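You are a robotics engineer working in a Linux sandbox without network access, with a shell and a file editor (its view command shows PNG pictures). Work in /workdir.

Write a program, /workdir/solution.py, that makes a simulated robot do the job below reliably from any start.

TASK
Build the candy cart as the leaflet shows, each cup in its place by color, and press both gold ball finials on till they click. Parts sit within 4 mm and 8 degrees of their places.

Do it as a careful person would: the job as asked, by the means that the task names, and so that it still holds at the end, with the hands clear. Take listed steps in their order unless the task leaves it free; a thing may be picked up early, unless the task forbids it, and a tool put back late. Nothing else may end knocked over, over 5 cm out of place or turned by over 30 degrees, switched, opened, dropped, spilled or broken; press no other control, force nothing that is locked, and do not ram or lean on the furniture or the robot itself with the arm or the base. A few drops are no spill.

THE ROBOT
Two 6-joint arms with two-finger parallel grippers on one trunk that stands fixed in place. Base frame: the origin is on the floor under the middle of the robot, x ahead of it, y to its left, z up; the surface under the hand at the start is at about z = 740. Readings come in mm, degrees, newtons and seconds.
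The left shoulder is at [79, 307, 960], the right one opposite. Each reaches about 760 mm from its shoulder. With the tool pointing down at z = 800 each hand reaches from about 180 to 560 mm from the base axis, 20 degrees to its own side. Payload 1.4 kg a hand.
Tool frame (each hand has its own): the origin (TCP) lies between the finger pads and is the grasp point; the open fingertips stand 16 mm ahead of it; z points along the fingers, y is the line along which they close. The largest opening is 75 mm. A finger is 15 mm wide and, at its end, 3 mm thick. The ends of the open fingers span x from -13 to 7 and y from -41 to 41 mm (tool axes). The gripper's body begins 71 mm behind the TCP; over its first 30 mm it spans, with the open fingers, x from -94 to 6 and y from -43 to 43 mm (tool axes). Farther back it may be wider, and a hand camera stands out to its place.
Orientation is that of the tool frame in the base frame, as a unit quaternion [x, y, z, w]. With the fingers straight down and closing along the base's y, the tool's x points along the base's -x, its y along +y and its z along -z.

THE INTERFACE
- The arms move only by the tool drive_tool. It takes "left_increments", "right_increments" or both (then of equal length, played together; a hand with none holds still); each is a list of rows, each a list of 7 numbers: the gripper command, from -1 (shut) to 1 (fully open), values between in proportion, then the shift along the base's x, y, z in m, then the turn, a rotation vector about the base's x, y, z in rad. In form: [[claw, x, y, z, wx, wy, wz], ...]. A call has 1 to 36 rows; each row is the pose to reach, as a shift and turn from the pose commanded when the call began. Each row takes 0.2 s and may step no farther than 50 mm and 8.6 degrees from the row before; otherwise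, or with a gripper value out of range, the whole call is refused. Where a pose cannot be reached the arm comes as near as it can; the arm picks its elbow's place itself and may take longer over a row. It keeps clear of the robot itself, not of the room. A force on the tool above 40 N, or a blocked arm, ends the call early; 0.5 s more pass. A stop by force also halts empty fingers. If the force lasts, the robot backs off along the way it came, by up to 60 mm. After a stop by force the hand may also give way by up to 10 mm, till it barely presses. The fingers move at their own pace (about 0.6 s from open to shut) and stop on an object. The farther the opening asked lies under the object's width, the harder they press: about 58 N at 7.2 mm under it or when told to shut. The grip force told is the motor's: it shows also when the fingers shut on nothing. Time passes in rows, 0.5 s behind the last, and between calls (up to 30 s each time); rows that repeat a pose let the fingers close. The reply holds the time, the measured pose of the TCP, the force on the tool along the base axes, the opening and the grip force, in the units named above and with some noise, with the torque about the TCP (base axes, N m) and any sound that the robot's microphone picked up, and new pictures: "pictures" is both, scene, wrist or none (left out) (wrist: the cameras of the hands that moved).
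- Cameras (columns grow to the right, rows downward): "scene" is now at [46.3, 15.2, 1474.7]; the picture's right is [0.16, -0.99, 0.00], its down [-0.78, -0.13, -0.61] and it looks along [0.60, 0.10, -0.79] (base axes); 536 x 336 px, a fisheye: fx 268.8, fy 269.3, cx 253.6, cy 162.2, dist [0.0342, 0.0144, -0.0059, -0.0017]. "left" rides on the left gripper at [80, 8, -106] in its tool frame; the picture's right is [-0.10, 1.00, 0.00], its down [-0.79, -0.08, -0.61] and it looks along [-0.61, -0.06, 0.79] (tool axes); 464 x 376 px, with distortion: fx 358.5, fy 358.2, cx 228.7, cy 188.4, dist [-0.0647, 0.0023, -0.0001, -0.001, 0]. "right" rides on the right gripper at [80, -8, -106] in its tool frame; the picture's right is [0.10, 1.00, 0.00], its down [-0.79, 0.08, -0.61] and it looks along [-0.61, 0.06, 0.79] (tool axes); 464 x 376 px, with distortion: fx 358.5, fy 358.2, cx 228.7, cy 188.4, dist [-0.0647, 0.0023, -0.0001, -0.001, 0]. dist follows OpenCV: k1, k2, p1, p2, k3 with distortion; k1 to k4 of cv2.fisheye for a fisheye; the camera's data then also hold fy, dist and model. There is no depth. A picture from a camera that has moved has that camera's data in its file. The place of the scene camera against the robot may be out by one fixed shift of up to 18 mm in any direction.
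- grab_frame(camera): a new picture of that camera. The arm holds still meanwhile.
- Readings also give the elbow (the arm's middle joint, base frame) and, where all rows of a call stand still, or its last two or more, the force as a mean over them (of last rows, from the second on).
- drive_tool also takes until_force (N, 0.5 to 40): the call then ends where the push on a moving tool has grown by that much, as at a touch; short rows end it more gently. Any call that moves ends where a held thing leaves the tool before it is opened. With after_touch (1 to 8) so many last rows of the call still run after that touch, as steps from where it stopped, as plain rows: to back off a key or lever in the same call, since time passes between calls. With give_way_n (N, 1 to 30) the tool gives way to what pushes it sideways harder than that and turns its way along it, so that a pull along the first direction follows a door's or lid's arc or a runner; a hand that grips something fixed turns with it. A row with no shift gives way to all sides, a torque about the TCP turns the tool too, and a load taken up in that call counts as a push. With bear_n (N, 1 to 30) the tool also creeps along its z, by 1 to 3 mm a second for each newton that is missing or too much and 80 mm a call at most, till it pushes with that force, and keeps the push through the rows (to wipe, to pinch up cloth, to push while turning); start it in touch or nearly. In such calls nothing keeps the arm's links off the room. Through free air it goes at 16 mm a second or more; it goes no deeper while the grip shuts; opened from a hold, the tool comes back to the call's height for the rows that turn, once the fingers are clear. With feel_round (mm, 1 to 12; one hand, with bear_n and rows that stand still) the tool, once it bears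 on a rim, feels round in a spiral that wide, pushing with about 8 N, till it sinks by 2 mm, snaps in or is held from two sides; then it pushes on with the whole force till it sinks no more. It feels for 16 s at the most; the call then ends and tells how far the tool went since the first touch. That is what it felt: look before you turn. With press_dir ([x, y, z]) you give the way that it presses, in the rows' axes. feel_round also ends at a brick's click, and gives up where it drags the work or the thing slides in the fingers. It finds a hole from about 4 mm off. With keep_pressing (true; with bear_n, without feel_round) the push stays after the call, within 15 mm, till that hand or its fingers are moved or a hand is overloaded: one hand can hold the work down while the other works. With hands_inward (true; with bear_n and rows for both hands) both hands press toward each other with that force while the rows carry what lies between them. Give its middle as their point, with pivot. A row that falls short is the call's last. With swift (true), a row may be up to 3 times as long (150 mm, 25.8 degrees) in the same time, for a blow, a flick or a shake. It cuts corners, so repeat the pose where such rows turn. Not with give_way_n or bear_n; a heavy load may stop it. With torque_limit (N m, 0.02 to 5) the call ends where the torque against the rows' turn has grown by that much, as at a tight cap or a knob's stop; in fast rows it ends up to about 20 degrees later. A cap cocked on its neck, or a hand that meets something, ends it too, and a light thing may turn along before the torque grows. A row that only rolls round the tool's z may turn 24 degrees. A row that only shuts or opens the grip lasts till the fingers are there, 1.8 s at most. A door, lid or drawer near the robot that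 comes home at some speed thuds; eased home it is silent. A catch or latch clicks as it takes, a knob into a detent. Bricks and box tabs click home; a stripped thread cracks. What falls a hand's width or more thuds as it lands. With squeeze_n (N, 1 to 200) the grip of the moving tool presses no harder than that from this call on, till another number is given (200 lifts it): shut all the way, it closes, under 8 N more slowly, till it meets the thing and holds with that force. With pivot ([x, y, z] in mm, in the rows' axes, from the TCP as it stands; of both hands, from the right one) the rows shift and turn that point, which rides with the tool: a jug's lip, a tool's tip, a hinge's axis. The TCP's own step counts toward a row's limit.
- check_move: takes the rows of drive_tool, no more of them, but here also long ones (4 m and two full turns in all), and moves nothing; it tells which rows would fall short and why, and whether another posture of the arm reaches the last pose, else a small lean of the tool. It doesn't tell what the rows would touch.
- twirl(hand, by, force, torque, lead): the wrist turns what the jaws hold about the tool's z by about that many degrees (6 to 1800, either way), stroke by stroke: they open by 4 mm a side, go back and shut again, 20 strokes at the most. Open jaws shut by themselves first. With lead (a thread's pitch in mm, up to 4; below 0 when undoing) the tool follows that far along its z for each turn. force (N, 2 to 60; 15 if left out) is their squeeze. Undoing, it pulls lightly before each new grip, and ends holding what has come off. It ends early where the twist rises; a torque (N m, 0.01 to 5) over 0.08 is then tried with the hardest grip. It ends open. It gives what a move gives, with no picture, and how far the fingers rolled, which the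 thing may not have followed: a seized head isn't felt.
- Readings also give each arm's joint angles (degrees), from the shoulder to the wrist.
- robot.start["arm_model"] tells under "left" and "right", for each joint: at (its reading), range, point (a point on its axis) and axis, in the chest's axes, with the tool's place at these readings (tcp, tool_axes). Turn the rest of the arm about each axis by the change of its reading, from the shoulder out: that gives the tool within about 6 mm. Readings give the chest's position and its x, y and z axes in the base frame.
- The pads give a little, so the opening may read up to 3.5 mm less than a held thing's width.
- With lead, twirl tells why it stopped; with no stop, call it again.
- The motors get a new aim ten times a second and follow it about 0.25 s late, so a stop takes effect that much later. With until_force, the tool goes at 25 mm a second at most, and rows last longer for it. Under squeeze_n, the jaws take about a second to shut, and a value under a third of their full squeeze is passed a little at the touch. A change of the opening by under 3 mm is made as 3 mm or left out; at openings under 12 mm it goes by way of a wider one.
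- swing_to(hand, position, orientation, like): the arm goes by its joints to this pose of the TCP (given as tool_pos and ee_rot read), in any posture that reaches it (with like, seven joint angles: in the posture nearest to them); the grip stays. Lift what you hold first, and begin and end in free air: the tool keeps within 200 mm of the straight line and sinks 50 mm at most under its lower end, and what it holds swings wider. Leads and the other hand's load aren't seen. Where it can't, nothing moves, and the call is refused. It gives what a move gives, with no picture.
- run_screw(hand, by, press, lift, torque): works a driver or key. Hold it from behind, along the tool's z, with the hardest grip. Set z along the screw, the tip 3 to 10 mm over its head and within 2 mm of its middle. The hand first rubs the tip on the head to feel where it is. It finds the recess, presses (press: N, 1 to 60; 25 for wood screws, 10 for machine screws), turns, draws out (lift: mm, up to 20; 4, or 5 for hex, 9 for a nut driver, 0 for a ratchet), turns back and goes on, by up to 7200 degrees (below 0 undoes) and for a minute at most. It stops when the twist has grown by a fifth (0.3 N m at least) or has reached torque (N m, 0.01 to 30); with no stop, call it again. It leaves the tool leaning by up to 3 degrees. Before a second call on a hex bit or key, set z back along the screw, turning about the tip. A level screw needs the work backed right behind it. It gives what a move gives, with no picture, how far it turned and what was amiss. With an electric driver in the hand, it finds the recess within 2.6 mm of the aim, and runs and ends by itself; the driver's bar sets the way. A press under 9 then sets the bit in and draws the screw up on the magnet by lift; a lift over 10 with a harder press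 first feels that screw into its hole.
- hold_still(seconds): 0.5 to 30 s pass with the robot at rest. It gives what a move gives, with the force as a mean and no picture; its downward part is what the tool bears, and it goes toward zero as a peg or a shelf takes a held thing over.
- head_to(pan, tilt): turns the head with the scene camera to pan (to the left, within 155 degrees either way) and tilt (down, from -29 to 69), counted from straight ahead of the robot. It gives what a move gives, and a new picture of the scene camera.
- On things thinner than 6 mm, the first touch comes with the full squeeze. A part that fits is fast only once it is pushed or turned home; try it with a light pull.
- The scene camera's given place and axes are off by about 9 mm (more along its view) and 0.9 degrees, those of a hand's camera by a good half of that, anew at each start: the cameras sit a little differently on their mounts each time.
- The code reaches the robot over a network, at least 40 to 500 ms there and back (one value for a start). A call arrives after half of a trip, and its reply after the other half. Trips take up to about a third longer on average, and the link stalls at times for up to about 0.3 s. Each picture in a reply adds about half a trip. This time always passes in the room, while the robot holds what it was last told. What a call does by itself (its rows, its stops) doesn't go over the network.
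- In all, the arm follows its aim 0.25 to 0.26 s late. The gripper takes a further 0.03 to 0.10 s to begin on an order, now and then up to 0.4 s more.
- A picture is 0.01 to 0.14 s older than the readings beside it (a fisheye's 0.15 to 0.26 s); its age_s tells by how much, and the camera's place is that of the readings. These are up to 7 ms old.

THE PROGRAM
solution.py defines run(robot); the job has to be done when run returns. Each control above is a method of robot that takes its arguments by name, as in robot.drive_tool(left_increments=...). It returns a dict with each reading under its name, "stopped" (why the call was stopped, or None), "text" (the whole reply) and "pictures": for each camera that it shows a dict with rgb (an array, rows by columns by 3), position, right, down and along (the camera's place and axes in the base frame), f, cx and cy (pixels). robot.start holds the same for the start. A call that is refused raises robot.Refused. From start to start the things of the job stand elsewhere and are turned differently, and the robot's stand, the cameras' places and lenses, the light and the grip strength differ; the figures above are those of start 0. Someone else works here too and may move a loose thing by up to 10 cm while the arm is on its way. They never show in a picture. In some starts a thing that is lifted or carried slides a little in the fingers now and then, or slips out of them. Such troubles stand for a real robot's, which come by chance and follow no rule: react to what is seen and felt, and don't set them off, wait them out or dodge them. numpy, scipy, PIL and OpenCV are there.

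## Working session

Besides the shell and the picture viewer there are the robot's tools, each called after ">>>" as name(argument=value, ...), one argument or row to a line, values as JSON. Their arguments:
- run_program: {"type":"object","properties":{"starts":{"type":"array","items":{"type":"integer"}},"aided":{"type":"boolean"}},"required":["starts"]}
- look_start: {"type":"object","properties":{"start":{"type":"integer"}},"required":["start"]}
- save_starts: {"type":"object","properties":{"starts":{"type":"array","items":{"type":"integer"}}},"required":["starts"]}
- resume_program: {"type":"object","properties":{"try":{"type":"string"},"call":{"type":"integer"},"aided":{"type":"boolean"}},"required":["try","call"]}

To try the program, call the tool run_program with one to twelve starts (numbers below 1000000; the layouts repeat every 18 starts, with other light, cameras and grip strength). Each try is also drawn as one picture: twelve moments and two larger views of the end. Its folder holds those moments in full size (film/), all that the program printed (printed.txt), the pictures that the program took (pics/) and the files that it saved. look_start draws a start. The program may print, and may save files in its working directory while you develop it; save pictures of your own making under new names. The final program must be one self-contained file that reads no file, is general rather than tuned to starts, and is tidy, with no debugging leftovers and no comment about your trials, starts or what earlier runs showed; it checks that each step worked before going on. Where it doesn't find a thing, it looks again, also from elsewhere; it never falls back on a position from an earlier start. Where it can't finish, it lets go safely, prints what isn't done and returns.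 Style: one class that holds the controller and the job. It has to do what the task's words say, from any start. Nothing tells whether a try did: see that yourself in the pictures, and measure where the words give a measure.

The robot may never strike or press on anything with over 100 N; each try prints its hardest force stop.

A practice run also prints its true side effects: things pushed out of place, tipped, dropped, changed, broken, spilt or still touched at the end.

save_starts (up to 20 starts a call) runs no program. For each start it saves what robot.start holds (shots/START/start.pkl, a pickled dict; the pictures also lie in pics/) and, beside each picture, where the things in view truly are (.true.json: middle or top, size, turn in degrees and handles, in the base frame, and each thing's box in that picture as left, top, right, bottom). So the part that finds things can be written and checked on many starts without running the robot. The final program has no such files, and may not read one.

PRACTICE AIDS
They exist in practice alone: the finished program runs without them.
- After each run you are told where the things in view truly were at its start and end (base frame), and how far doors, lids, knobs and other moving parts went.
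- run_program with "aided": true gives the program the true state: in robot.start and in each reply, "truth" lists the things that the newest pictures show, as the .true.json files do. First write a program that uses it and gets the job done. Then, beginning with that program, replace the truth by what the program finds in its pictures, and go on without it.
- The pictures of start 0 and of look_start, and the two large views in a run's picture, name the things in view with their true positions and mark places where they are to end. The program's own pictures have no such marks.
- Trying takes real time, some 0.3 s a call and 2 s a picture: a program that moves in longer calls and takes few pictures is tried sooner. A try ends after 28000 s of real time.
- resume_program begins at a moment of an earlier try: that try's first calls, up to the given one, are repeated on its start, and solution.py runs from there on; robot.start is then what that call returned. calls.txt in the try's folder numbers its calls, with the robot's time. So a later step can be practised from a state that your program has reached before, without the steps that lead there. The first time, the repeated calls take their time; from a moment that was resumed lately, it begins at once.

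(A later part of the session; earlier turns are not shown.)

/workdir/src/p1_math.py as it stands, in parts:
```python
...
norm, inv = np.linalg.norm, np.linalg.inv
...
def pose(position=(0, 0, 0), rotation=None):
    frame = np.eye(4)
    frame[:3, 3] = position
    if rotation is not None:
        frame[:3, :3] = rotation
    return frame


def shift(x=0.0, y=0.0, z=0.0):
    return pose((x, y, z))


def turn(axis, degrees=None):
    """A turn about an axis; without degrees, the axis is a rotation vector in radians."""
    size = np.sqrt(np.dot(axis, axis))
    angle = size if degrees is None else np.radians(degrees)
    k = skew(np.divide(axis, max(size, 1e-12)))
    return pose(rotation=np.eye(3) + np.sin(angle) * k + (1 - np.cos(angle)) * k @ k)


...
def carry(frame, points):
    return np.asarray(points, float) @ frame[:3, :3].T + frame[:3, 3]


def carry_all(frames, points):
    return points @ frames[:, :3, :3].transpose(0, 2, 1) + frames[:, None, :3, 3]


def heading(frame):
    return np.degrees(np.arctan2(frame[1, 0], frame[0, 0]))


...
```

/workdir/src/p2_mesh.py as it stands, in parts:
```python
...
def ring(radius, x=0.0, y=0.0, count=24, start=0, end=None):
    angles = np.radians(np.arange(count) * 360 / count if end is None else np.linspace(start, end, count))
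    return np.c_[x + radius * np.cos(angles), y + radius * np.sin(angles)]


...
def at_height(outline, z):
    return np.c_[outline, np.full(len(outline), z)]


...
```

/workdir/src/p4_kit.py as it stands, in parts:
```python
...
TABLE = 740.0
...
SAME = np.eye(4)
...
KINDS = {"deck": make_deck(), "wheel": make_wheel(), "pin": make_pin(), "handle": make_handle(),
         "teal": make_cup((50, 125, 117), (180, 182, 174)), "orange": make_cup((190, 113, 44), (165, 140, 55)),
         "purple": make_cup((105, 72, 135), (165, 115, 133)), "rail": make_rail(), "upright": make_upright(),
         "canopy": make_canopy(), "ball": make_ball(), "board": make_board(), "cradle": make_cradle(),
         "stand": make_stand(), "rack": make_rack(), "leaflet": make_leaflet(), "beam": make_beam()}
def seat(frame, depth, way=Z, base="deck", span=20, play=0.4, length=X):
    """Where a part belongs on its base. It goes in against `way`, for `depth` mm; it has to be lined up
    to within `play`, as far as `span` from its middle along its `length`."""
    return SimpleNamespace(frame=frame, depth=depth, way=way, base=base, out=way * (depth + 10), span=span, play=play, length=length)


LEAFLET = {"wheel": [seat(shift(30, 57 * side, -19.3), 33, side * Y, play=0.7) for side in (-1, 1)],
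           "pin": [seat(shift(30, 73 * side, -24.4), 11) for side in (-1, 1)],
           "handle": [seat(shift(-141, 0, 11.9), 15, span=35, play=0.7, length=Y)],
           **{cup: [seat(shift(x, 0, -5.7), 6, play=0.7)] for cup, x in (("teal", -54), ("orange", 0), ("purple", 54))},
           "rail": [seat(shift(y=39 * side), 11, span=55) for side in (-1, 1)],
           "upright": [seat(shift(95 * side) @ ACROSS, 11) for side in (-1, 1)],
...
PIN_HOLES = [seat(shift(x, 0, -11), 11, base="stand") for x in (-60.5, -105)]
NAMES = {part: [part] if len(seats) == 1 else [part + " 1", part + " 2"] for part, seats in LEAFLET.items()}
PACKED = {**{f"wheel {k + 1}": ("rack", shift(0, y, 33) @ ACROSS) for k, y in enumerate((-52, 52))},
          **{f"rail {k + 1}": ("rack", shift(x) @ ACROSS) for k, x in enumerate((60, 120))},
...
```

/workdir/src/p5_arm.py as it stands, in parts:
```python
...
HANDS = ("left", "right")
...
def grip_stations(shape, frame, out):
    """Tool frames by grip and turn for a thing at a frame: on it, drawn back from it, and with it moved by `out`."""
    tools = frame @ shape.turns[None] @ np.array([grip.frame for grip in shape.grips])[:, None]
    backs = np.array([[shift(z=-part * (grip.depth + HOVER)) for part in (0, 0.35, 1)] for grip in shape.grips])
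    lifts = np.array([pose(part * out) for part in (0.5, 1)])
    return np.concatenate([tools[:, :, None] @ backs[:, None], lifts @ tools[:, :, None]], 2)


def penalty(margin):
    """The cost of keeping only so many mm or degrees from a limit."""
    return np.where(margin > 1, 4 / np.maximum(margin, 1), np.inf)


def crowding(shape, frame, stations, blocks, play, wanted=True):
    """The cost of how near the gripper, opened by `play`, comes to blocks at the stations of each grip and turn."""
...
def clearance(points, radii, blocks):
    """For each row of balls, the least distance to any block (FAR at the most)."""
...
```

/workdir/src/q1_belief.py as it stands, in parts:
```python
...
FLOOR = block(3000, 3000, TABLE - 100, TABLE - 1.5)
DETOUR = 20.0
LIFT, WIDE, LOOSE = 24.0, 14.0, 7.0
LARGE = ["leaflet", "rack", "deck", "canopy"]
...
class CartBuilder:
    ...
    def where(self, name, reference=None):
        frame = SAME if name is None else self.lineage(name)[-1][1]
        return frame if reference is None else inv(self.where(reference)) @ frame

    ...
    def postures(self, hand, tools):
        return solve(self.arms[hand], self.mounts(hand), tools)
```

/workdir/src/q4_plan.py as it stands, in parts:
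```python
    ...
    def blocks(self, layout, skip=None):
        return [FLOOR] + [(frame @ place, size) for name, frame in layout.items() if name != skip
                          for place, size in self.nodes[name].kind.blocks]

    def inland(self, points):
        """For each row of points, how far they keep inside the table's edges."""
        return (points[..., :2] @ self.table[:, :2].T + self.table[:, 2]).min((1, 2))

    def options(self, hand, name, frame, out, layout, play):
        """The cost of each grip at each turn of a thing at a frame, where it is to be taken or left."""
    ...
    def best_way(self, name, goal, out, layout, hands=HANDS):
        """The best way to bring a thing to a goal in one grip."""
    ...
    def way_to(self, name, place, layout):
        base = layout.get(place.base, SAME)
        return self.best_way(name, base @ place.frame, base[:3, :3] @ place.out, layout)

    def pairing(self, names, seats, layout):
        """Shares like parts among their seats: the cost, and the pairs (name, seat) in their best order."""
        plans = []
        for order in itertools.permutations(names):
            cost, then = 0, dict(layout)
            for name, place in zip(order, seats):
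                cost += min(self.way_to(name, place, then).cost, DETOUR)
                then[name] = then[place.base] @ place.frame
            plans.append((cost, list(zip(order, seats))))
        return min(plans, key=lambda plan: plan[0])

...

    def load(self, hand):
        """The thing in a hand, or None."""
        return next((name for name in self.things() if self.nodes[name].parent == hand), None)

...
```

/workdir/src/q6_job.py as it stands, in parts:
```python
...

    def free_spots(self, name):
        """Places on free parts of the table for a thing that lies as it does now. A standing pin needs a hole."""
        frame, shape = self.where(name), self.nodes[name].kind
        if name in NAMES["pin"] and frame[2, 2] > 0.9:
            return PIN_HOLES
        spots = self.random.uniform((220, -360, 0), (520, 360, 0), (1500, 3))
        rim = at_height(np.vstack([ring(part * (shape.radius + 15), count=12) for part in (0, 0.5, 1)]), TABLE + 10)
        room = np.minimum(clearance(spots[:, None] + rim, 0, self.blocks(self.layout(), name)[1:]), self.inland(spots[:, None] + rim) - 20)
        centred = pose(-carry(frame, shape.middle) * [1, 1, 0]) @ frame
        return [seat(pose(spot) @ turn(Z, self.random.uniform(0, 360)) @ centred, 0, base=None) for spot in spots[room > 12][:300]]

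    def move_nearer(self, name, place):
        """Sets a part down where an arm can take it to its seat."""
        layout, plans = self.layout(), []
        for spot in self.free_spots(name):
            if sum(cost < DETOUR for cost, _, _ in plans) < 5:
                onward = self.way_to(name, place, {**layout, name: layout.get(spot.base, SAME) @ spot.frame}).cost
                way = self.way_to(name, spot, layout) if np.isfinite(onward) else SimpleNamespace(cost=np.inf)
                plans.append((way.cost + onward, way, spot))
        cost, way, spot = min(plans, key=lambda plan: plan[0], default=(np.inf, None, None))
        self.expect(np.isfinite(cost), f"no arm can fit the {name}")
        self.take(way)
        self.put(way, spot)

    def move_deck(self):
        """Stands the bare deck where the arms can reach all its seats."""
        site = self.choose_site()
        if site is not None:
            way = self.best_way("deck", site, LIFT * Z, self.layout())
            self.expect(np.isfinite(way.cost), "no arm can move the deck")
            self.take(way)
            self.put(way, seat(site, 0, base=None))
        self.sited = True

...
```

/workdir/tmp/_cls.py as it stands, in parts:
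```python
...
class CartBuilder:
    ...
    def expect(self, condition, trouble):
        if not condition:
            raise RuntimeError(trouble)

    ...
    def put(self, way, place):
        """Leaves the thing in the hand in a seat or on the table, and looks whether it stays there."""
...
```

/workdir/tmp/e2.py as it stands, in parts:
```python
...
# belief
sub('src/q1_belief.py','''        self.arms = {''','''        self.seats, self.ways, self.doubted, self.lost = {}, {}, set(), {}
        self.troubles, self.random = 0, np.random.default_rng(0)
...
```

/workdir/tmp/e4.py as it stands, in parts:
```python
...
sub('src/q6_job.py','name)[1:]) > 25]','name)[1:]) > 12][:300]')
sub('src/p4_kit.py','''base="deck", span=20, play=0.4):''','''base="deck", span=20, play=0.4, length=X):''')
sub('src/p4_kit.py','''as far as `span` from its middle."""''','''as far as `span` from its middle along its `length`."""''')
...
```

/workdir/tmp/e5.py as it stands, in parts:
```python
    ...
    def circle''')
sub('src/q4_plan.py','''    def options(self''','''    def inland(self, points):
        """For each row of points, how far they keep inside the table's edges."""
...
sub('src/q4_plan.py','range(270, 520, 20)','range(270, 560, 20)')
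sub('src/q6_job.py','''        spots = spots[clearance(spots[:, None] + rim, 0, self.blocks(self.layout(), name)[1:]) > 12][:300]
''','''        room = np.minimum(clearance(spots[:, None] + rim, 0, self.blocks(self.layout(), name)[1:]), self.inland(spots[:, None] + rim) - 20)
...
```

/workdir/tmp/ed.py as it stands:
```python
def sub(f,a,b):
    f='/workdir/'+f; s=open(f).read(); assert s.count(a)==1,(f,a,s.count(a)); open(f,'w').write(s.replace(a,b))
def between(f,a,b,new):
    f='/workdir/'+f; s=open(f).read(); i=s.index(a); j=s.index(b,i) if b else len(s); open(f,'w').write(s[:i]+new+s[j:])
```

```bash
cd /workdir/tmp; cat > e7.py <<'E'
from ed import *
between('src/q4_plan.py','    def pairing(','    def load(','''    def effort(self, name, place, layout):
        """The cost of fitting a part, if need be by setting it down on the way."""
        cost, goal = self.way_to(name, place, layout).cost, layout[place.base] @ place.frame
        if np.isfinite(cost) or name in PACKED:
            return min(cost, DEAD_END)
        take = min(costs.min() for costs in self.takes(name, layout)[0].values())
        leave = min(self.options(hand, name, goal, place.out, layout, LOOSE).min() for hand in HANDS)
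        return min(take + DETOUR + leave, DEAD_END)

    def pairing(self, names, seats, layout):
        """Shares like parts among their seats: the cost, and the pairs (name, seat) in their best order."""
        plans = []
        for order in itertools.permutations(names):
            cost, then = 0, dict(layout)
            for name, place in zip(order, seats):
                cost += self.effort(name, place, then)
                then[name] = then[place.base] @ place.frame
            plans.append((cost, list(zip(order, seats))))
        return min(plans, key=lambda plan: plan[0])

    def site_costs(self, sites, part, seats, cart, layout):
        """What a step of the leaflet would cost in reach, with the deck at each of the sites."""
        shape, names = KINDS[part], NAMES.get(part, [part])
        table = np.full((len(sites), len(names), len(seats)), DEAD_END)
        takes = [self.takes(name, layout)[0] for name in names]
        cap = np.inf if part == "deck" or names[0] in PACKED else DETOUR
        takes = {hand: np.minimum([take[hand].min(1) for take in takes], cap) for hand in HANDS}
        for k, place in enumerate(seats):
            frame = cart.get(place.base, shift(z=TABLE + 66)) @ place.frame
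            stations = grip_stations(shape, frame, place.out)
            snug = crowding(shape, frame, stations, self.blocks(cart), LOOSE)
            for hand, take in takes.items():
                grips, turns = np.nonzero(np.isfinite(snug) & np.isfinite(take).any(0)[:, None])
                if len(grips):
                    room = self.postures(hand, sites[:, None, None] @ stations[grips, turns][:, 2::2])[1]
                    costs = penalty(room.reshape(len(sites), -1, 2).min(2)) + snug[grips, turns]
                    table[:, :, k] = np.minimum(table[:, :, k], (costs[:, None] + take[:, grips]).min(2))
            cart[names[k]] = frame
        return np.minimum(np.einsum("kii->k", table), np.einsum("kii->k", table[:, ::-1]))

    def site_room(self, sites, layout):
        """What it would cost in room to stand the deck at each of the sites, by the time that each part is taken."""
        rims = [carry(place.frame @ pose(part * place.out), KINDS["wheel"].hull) for place in LEAFLET["wheel"] for part in (0, 0.5, 1)]
        bare, wheeled = KINDS["deck"].hull, np.vstack(rims[::3] + [KINDS["deck"].hull])
        swept, wheeled = [carry_all(sites @ shift(z=TABLE + 66), points[np.unique(np.round(points / 12), axis=0, return_index=True)[1]])
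                          for points in (np.vstack(rims + [bare]), wheeled)]
        costs = 3 * penalty(clearance(swept, 0, self.blocks(layout, "deck")[1:]) - 5)
        costs += 3 * penalty(self.inland(carry_all(sites, np.array([(x, y, 0) for x in (-90, 90) for y in (-45, 45)]))) - 20)
        columns = [(shift(*layout[name][:2, 3], TABLE) @ turn(Z, heading(layout[name])) @ shift(z=100), [a, b, 100, radius, 0])
                   for part, (a, b, radius) in ROOM.items() for name in NAMES[part] if name in layout]
        return costs + np.interp(clearance(wheeled, 0, columns), (0, 10, 30), (DEAD_END, 4, 0))

    def choose_site(self):
        """The place for the deck from which the arms reach all seats best. None: where it stands."""
        layout, high = self.layout(), shift(z=TABLE + 66)
        here = shift(*layout["deck"][:2, 3]) @ turn(Z, heading(layout["deck"]))
        sites = np.array([here] + [shift(x, y) @ turn(Z, yaw) for x in range(270, 560, 20) for y in range(-140, 200, 20) for yaw in range(0, 360, 15)])
        costs, cart = self.site_room(sites, layout), {}
        for part, seats in {"deck": [seat(SAME, LIFT)], **LEAFLET}.items():
            alive = np.flatnonzero(costs < costs.min() + 0.8 * DEAD_END)
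            costs[np.setdiff1d(np.arange(len(sites)), alive)] = np.inf
            costs[alive] += self.site_costs(sites[alive], part, seats, cart, layout) * ((alive > 0) | (part != "deck"))
        tried = []
        while len(tried) < 16 and np.isfinite(costs.min()) and sum(cost < costs.min() + 8 for cost, _ in tried) < 2:
            site = sites[costs.argmin()]
            costs[(norm(sites[:, :3, 3] - site[:3, 3], axis=1) < 25) & (sites[:, :2, 0] @ site[:2, 0] > 0.9)] = np.inf
            site = None if np.allclose(site, here) else site @ high
            tried.append((self.rehearse(site, layout), site))
        return min(tried, key=lambda pair: pair[0], default=(0, None))[1]

    def rehearse(self, site, layout):
        """The cost of the whole job, with the deck first moved to a site."""
        cost, layout = 0, dict(layout)
        if site is not None:
            cost, layout["deck"] = self.best_way("deck", site, LIFT * Z, layout).cost, site
        for part, seats in LEAFLET.items() if np.isfinite(cost) else ():
            more, pairs = self.pairing(NAMES[part], seats, layout)
            layout.update({name: layout[place.base] @ place.frame for name, place in pairs})
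            cost += more
        return cost

''')
sub('src/q1_belief.py','DETOUR = 20.0\n','DETOUR, DEAD_END = 12.0, 60.0\n')
sub('src/p4_kit.py','PACKED = {','''ROOM = {"pin": (0, 0, 8), "ball": (0, 0, 14), "teal": (0, 0, 24), "orange": (0, 0, 24), "purple": (0, 0, 24), "handle": (9, 50, 2)}
PACKED = {''')
between('src/q6_job.py','    def free_spots(','    def move_deck','''    def free_spots(self, name):
        """Places on free parts of the table for a thing that lies as it does now. A pin stands only in a hole."""
        frame, shape = self.where(name), self.nodes[name].kind
        holes = PIN_HOLES if name in NAMES["pin"] else []
        spots = self.random.uniform((220, -360, 0), (520, 360, 0), (1500, 3))
        rims = spots[:, None] + at_height(np.vstack([ring(part * (shape.radius + 15), count=12) for part in (0, 0.5, 1)]), TABLE + 10)
        room = np.minimum(clearance(rims, 0, self.blocks(self.layout(), name)[1:]), self.inland(rims) - 20)
        centred = pose(-carry(frame, shape.middle) * [1, 1, 0] + (TABLE - carry(frame, shape.mesh.points)[:, 2].min()) * Z) @ frame
        spots = [seat(pose(spot) @ turn(Z, self.random.uniform(0, 360)) @ centred, 0, base=None) for spot in spots[room > 12][:200]]
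        return holes + spots * (self.nodes[name].parent is None and not (holes and frame[2, 2] > 0.9))

    def move_nearer(self, name, place):
        """Sets a part down where an arm can take it to its seat, or a pin at least to a hole."""
        layout, plans = self.layout(), []
        for spot in self.free_spots(name):
            if sum(cost < DETOUR for cost, _, _ in plans) < 5:
                onward = self.way_to(name, place, {**layout, name: layout.get(spot.base, SAME) @ spot.frame}).cost
                way = self.way_to(name, spot, layout) if np.isfinite(onward) else SimpleNamespace(cost=np.inf)
                plans.append((way.cost + onward, way, spot))
        cost, way, spot = min(plans, key=lambda plan: plan[0], default=(np.inf, None, None))
        if np.isinf(cost) and name in NAMES["pin"] and place.base == "deck" and self.nodes[name].parent is None:
            return self.move_nearer(name, PIN_HOLES[0])
        self.expect(np.isfinite(cost), f"no arm can fit the {name}")
        self.take(way)
        self.put(way, spot)

''')
E
python3 e7.py; export OMP_NUM_THREADS=1; (python3 plan.py 2 8 0 1 3 4 5 6 7 > o1.txt 2>&1 & python3 plan.py 15 9 10 11 12 13 14 16 17 > o2.txt 2>&1; wait); cat o1.txt o2.txt | sed 's/array//'
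```

```text
2 15s (([510., -80.]), -15) deck l1; upright 2 inf at [581. 349.] z1 take [1 0] leave [0 1]; ball 1 4
8 23s (([430., -20.]), 0) deck l1; pin 1 inf at [ 415. -162.] z1 take [0 1] leave [1 0]
0 66s None pin 1 4
1 53s (([390.,  40.]), 45) deck r1
3 30s (([470., 100.]), -60) deck l1; ball 2 4
4 19s (([490., 160.]), -165) deck l1
5 32s (([490.,  40.]), 165) deck r1; ball 2 4
6 54s (([430.,  40.]), 30) deck l1; ball 1 4
7 38s (([470.,  40.]), 165) deck l1; ball 2 4; ball 1 4
15 21s (([530.,  60.]), 150) deck l1; ball 2 inf at [ 354. -189.] z1 take [1 1] leave [1 1]
9 20s (([510.,  20.]), 165) deck l1; pin 1 inf at [ 520. -215.] z1 take [0 1] leave [1 0]; ball 1 4
10 25s (([470., 100.]), 180) deck l1; ball 2 inf at [ 427. -327.] z1 take [0 1] leave [1 1]
11 32s (([450.,  20.]), 15) deck l1; ball 2 4
12 25s (([510., -40.]), 180) deck r1; rail 1 4; ball 2 4
13 35s (([430., 120.]), -165) deck l1
14 51s (([410., -20.]), -75) deck r1; pin 2 inf at [ 308. -200.] z0 take [0 1] leave [1 1]
16 18s (([450.,  20.]), 15) deck r1; pin 2 5; ball 1 4
17 76s (([390.,   0.]), 165) deck r1
```

```bash
cd /workdir; ls; ls src tmp; wc -l src/*.py; cat tmp/x_dev.py; cat tmp/build.py
```

```text
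pics
runs
shots
solution.py
src
start0
tmp
src:
p1_math.py
p2_mesh.py
p3_vision.py
p4_kit.py
p5_arm.py
q1_belief.py
q2_move.py
q3_look.py
q4_plan.py
q5_hand.py
q6_job.py

tmp:
P_canopy.pkl
P_cradle.pkl
P_deck.pkl
P_finger.pkl
P_handle.pkl
P_pin.pkl
P_rail.pkl
P_upright.pkl
P_wheel.pkl
_cls.py
a.png
a1.py
a2.py
a3.py
a4.py
a_play.py
a_rep.py
a_rep2.py
ana.py
ana2.py
ana2_0.pkl
ana2_15.pkl
ana3.py
b.png
base0.py
build.py
cal010.pkl
cal1.py
cal2.py
cal3.py
cal4.py
cal4_0.pkl
cal4_1.pkl
cal5.py
cal6.py
cfg.json
cl0.pkl
cl9.pkl
deckposes.pkl
deckposes2.pkl
det.py
dev.py
dry.py
e1.py
e2.py
e3.py
e4.py
e5.py
e6.py
e7.py
ed.py
end.py
fine1.py
kin.py
layouts.py
lib.py
m_ball.py
m_deck.py
m_deck2.py
m_finger.py
m_finger2.py
m_more.py
m_more2.py
m_parts.py
mock.py
mont.py
o1.txt
o2.txt
plan.py
rep.py
see.py
show.py
stiff.py
surv.py
t.py
w0.pkl
w1.pkl
w10.pkl
w11.pkl
w12.pkl
w13.pkl
w14.pkl
w15.pkl
w16.pkl
w17.pkl
w2.pkl
w3.pkl
w4.pkl
w5.pkl
w6.pkl
w7.pkl
w8.pkl
w9.pkl
x_both.py
x_dev.py
x_rep.py
x_survey.py
x_try.py
zoom.py
   110 src/p1_math.py
    80 src/p2_mesh.py
   303 src/p3_vision.py
   236 src/p4_kit.py
   134 src/p5_arm.py
   128 src/q1_belief.py
    84 src/q2_move.py
   259 src/q3_look.py
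   225 src/q4_plan.py
   221 src/q5_hand.py
   110 src/q6_job.py
  1890 total
import pickle, json, os, time, traceback
np.set_printoptions(precision=1, suppress=True, linewidth=200)
CFG = json.load(open('/workdir/tmp/cfg.json'))
class Stop(Exception): pass
class Proxy:
    def __init__(s, robot, n=0): s.r = robot; s.n = n; s.start = robot.start; s.Refused = robot.Refused; s.last = robot.start; s.t = 0
    def __getattr__(s, k):
        f = getattr(s.r, k)
        def g(**kw):
            r = f(**kw); s.n += 1; s.last = r; s.t = r.get('t', s.t)
            odd = {x: r[x] for x in r if 'sound' in x or 'heard' in x or 'reach' in x}
            if r.get('stopped') or odd or 'click' in r['text'] or 'thud' in r['text']: s.log('!!', r.get('stopped'), odd, [l for l in r['text'].splitlines() if 'click' in l or 'thud' in l])
            return r
        return g
    def log(s, *a):
        with open('dbg.txt', 'a') as f: print(f'[{s.n}]', *a, file=f)
class Dev(CartBuilder):
    def save(s, tag):
        d = {k: v for k, v in s.__dict__.items() if k not in ('robot', 'nodes', 'latest')}
        d['nodes'] = {n: SimpleNamespace(**{**x.__dict__, 'kind': bool(x.kind)}) for n, x in s.nodes.items()}
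        pickle.dump(d, open(f'{tag}.pkl', 'wb'))
    def mark(s, what): s.robot.log('==', what, f't={s.robot.t:.0f}'); s.save(f'ck{s.robot.n}')
    def restore(s, path):
        s.__dict__.update(pickle.load(open(path, 'rb')))
        for n, x in s.nodes.items(): x.kind = KINDS[n.split()[0]] if x.kind else None
    def snap(s, camera):
        v = super().snap(camera); n = s.robot.n
        pickle.dump(s.robot.last, open(f'pic{n}.pkl', 'wb')); s.save(f'pre{n}'); return v
    def look(s, camera, *names):
        s.notes = []; s.named = names; r = super().look(camera, *names); s.robot.log(' look', camera[0], ' '.join(s.notes)); s.notes = None; s.save(f'post{s.robot.n}'); return r
    def match(s, view, name, slack=0.0):
        r = super().match(view, name, slack)
        if getattr(s, 'notes', None) is not None and (name in s.named or r.count >= 20 and (merit(r) < r.needed or r.strain > 20)):
            s.notes.append(f'{name}:{r.score:.2f}/{r.count}/{r.strain:.0f}/{norm(step_between(s.where(name, view.camera), r.frame)[:3]):.1f}')
        return r
    def rel(s, name, place): return np.r_[s.where(name, place.base)[:3, 3] - place.frame[:3, 3], s.offset(name, place)[2]]
    def seek(s, way, place, start, end, size, phase=0):
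        r0 = s.rel(way.name, place); r = super().seek(way, place, start, end, size, phase); s.robot.log('  seek', size, r0, '->', s.rel(way.name, place)); return r
    def line_up(s, way, place): s.tries += 1; super().line_up(way, place)
    def watch(s, way, place): super().watch(way, place); T = s.where(OTHER[way.hand]); s.robot.log('  watch', way.cameras, T[:3, 3], T[:3, 2])
    def find(s, name, views, *a):
        old = s.where(name); r = super().find(name, views, *a); T = s.where(name)
        if old[2, 3] < 4000 or not r or s.sited: s.robot.log('!! find' if gap(old, T)[0] > 10 or not r else '  find', name, len(views), r, old[:3, 3], '->', T[:3, 3], T[:3, 2])
        return r
    def take(s, way, *a):
        T = s.where(way.name) @ way.hold; s.tries = 0
        s.robot.log(' take', way.name, way.hand, f'w{way.grip.width} cost {way.cost:.1f} tilt {np.degrees(np.arccos(-T[2, 2])):.0f} at', T[:3, 3]); super().take(way, *a)
        s.robot.log('  held', s.arms[way.hand].width, step_between(SAME, s.where(way.name, way.hand) @ way.hold) * [1, 1, 1, 57.3, 57.3, 57.3])
    def insert(s, way, place):
        super().insert(way, place); s.robot.log('  in hand', step_between(SAME, s.where(way.name, way.hand) @ way.hold) * [1, 1, 1, 57.3, 57.3, 57.3])
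    def put(s, way, place): super().put(way, place); s.robot.log('** put', way.name, way.hand[0], place.base, f'x{s.tries}', s.rel(way.name, place))
    def step(s):
        part = s.next_seats()[0]; s.mark(f'step {part}')
        if part == CFG.get('stop', 0): raise Stop
        try: return super().step()
        except RuntimeError as e: s.robot.log('!! TROUBLE', e); raise
    def survey(s):
        if not s.resumed: super().survey()
def run(robot):
    t = time.time()
    if robot.start.get('t', 9) < 1 and len(robot.start['pictures']) == 3: b = Dev(Proxy(robot)); b.resumed = False
    else: b = Dev.__new__(Dev); b.robot = Proxy(robot, CFG['call']); b.restore(f"/workdir/runs/{CFG['try']}/ck{CFG['call']}.pkl"); b.resumed = True
    try:
        if b.resumed and CFG.get('exec'): exec(CFG['exec'], globals(), {'b': b})
        b.build()
    except Stop: pass
    except Exception: b.robot.log('!!', traceback.format_exc()[-700:])
    b.mark('end'); b.robot.log('** real', round(time.time() - t), 'cpu', round(time.process_time()))
import glob,sys
src=''.join(open(f).read() for f in sorted(glob.glob('/workdir/src/[pq]*_*.py')))
if len(sys.argv)>1: src+='\n\n'+open(sys.argv[1]).read()
compile(src,'solution.py','exec')
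open('/workdir/solution.py','w').write(src); print(len(src.splitlines()),'lines')
```

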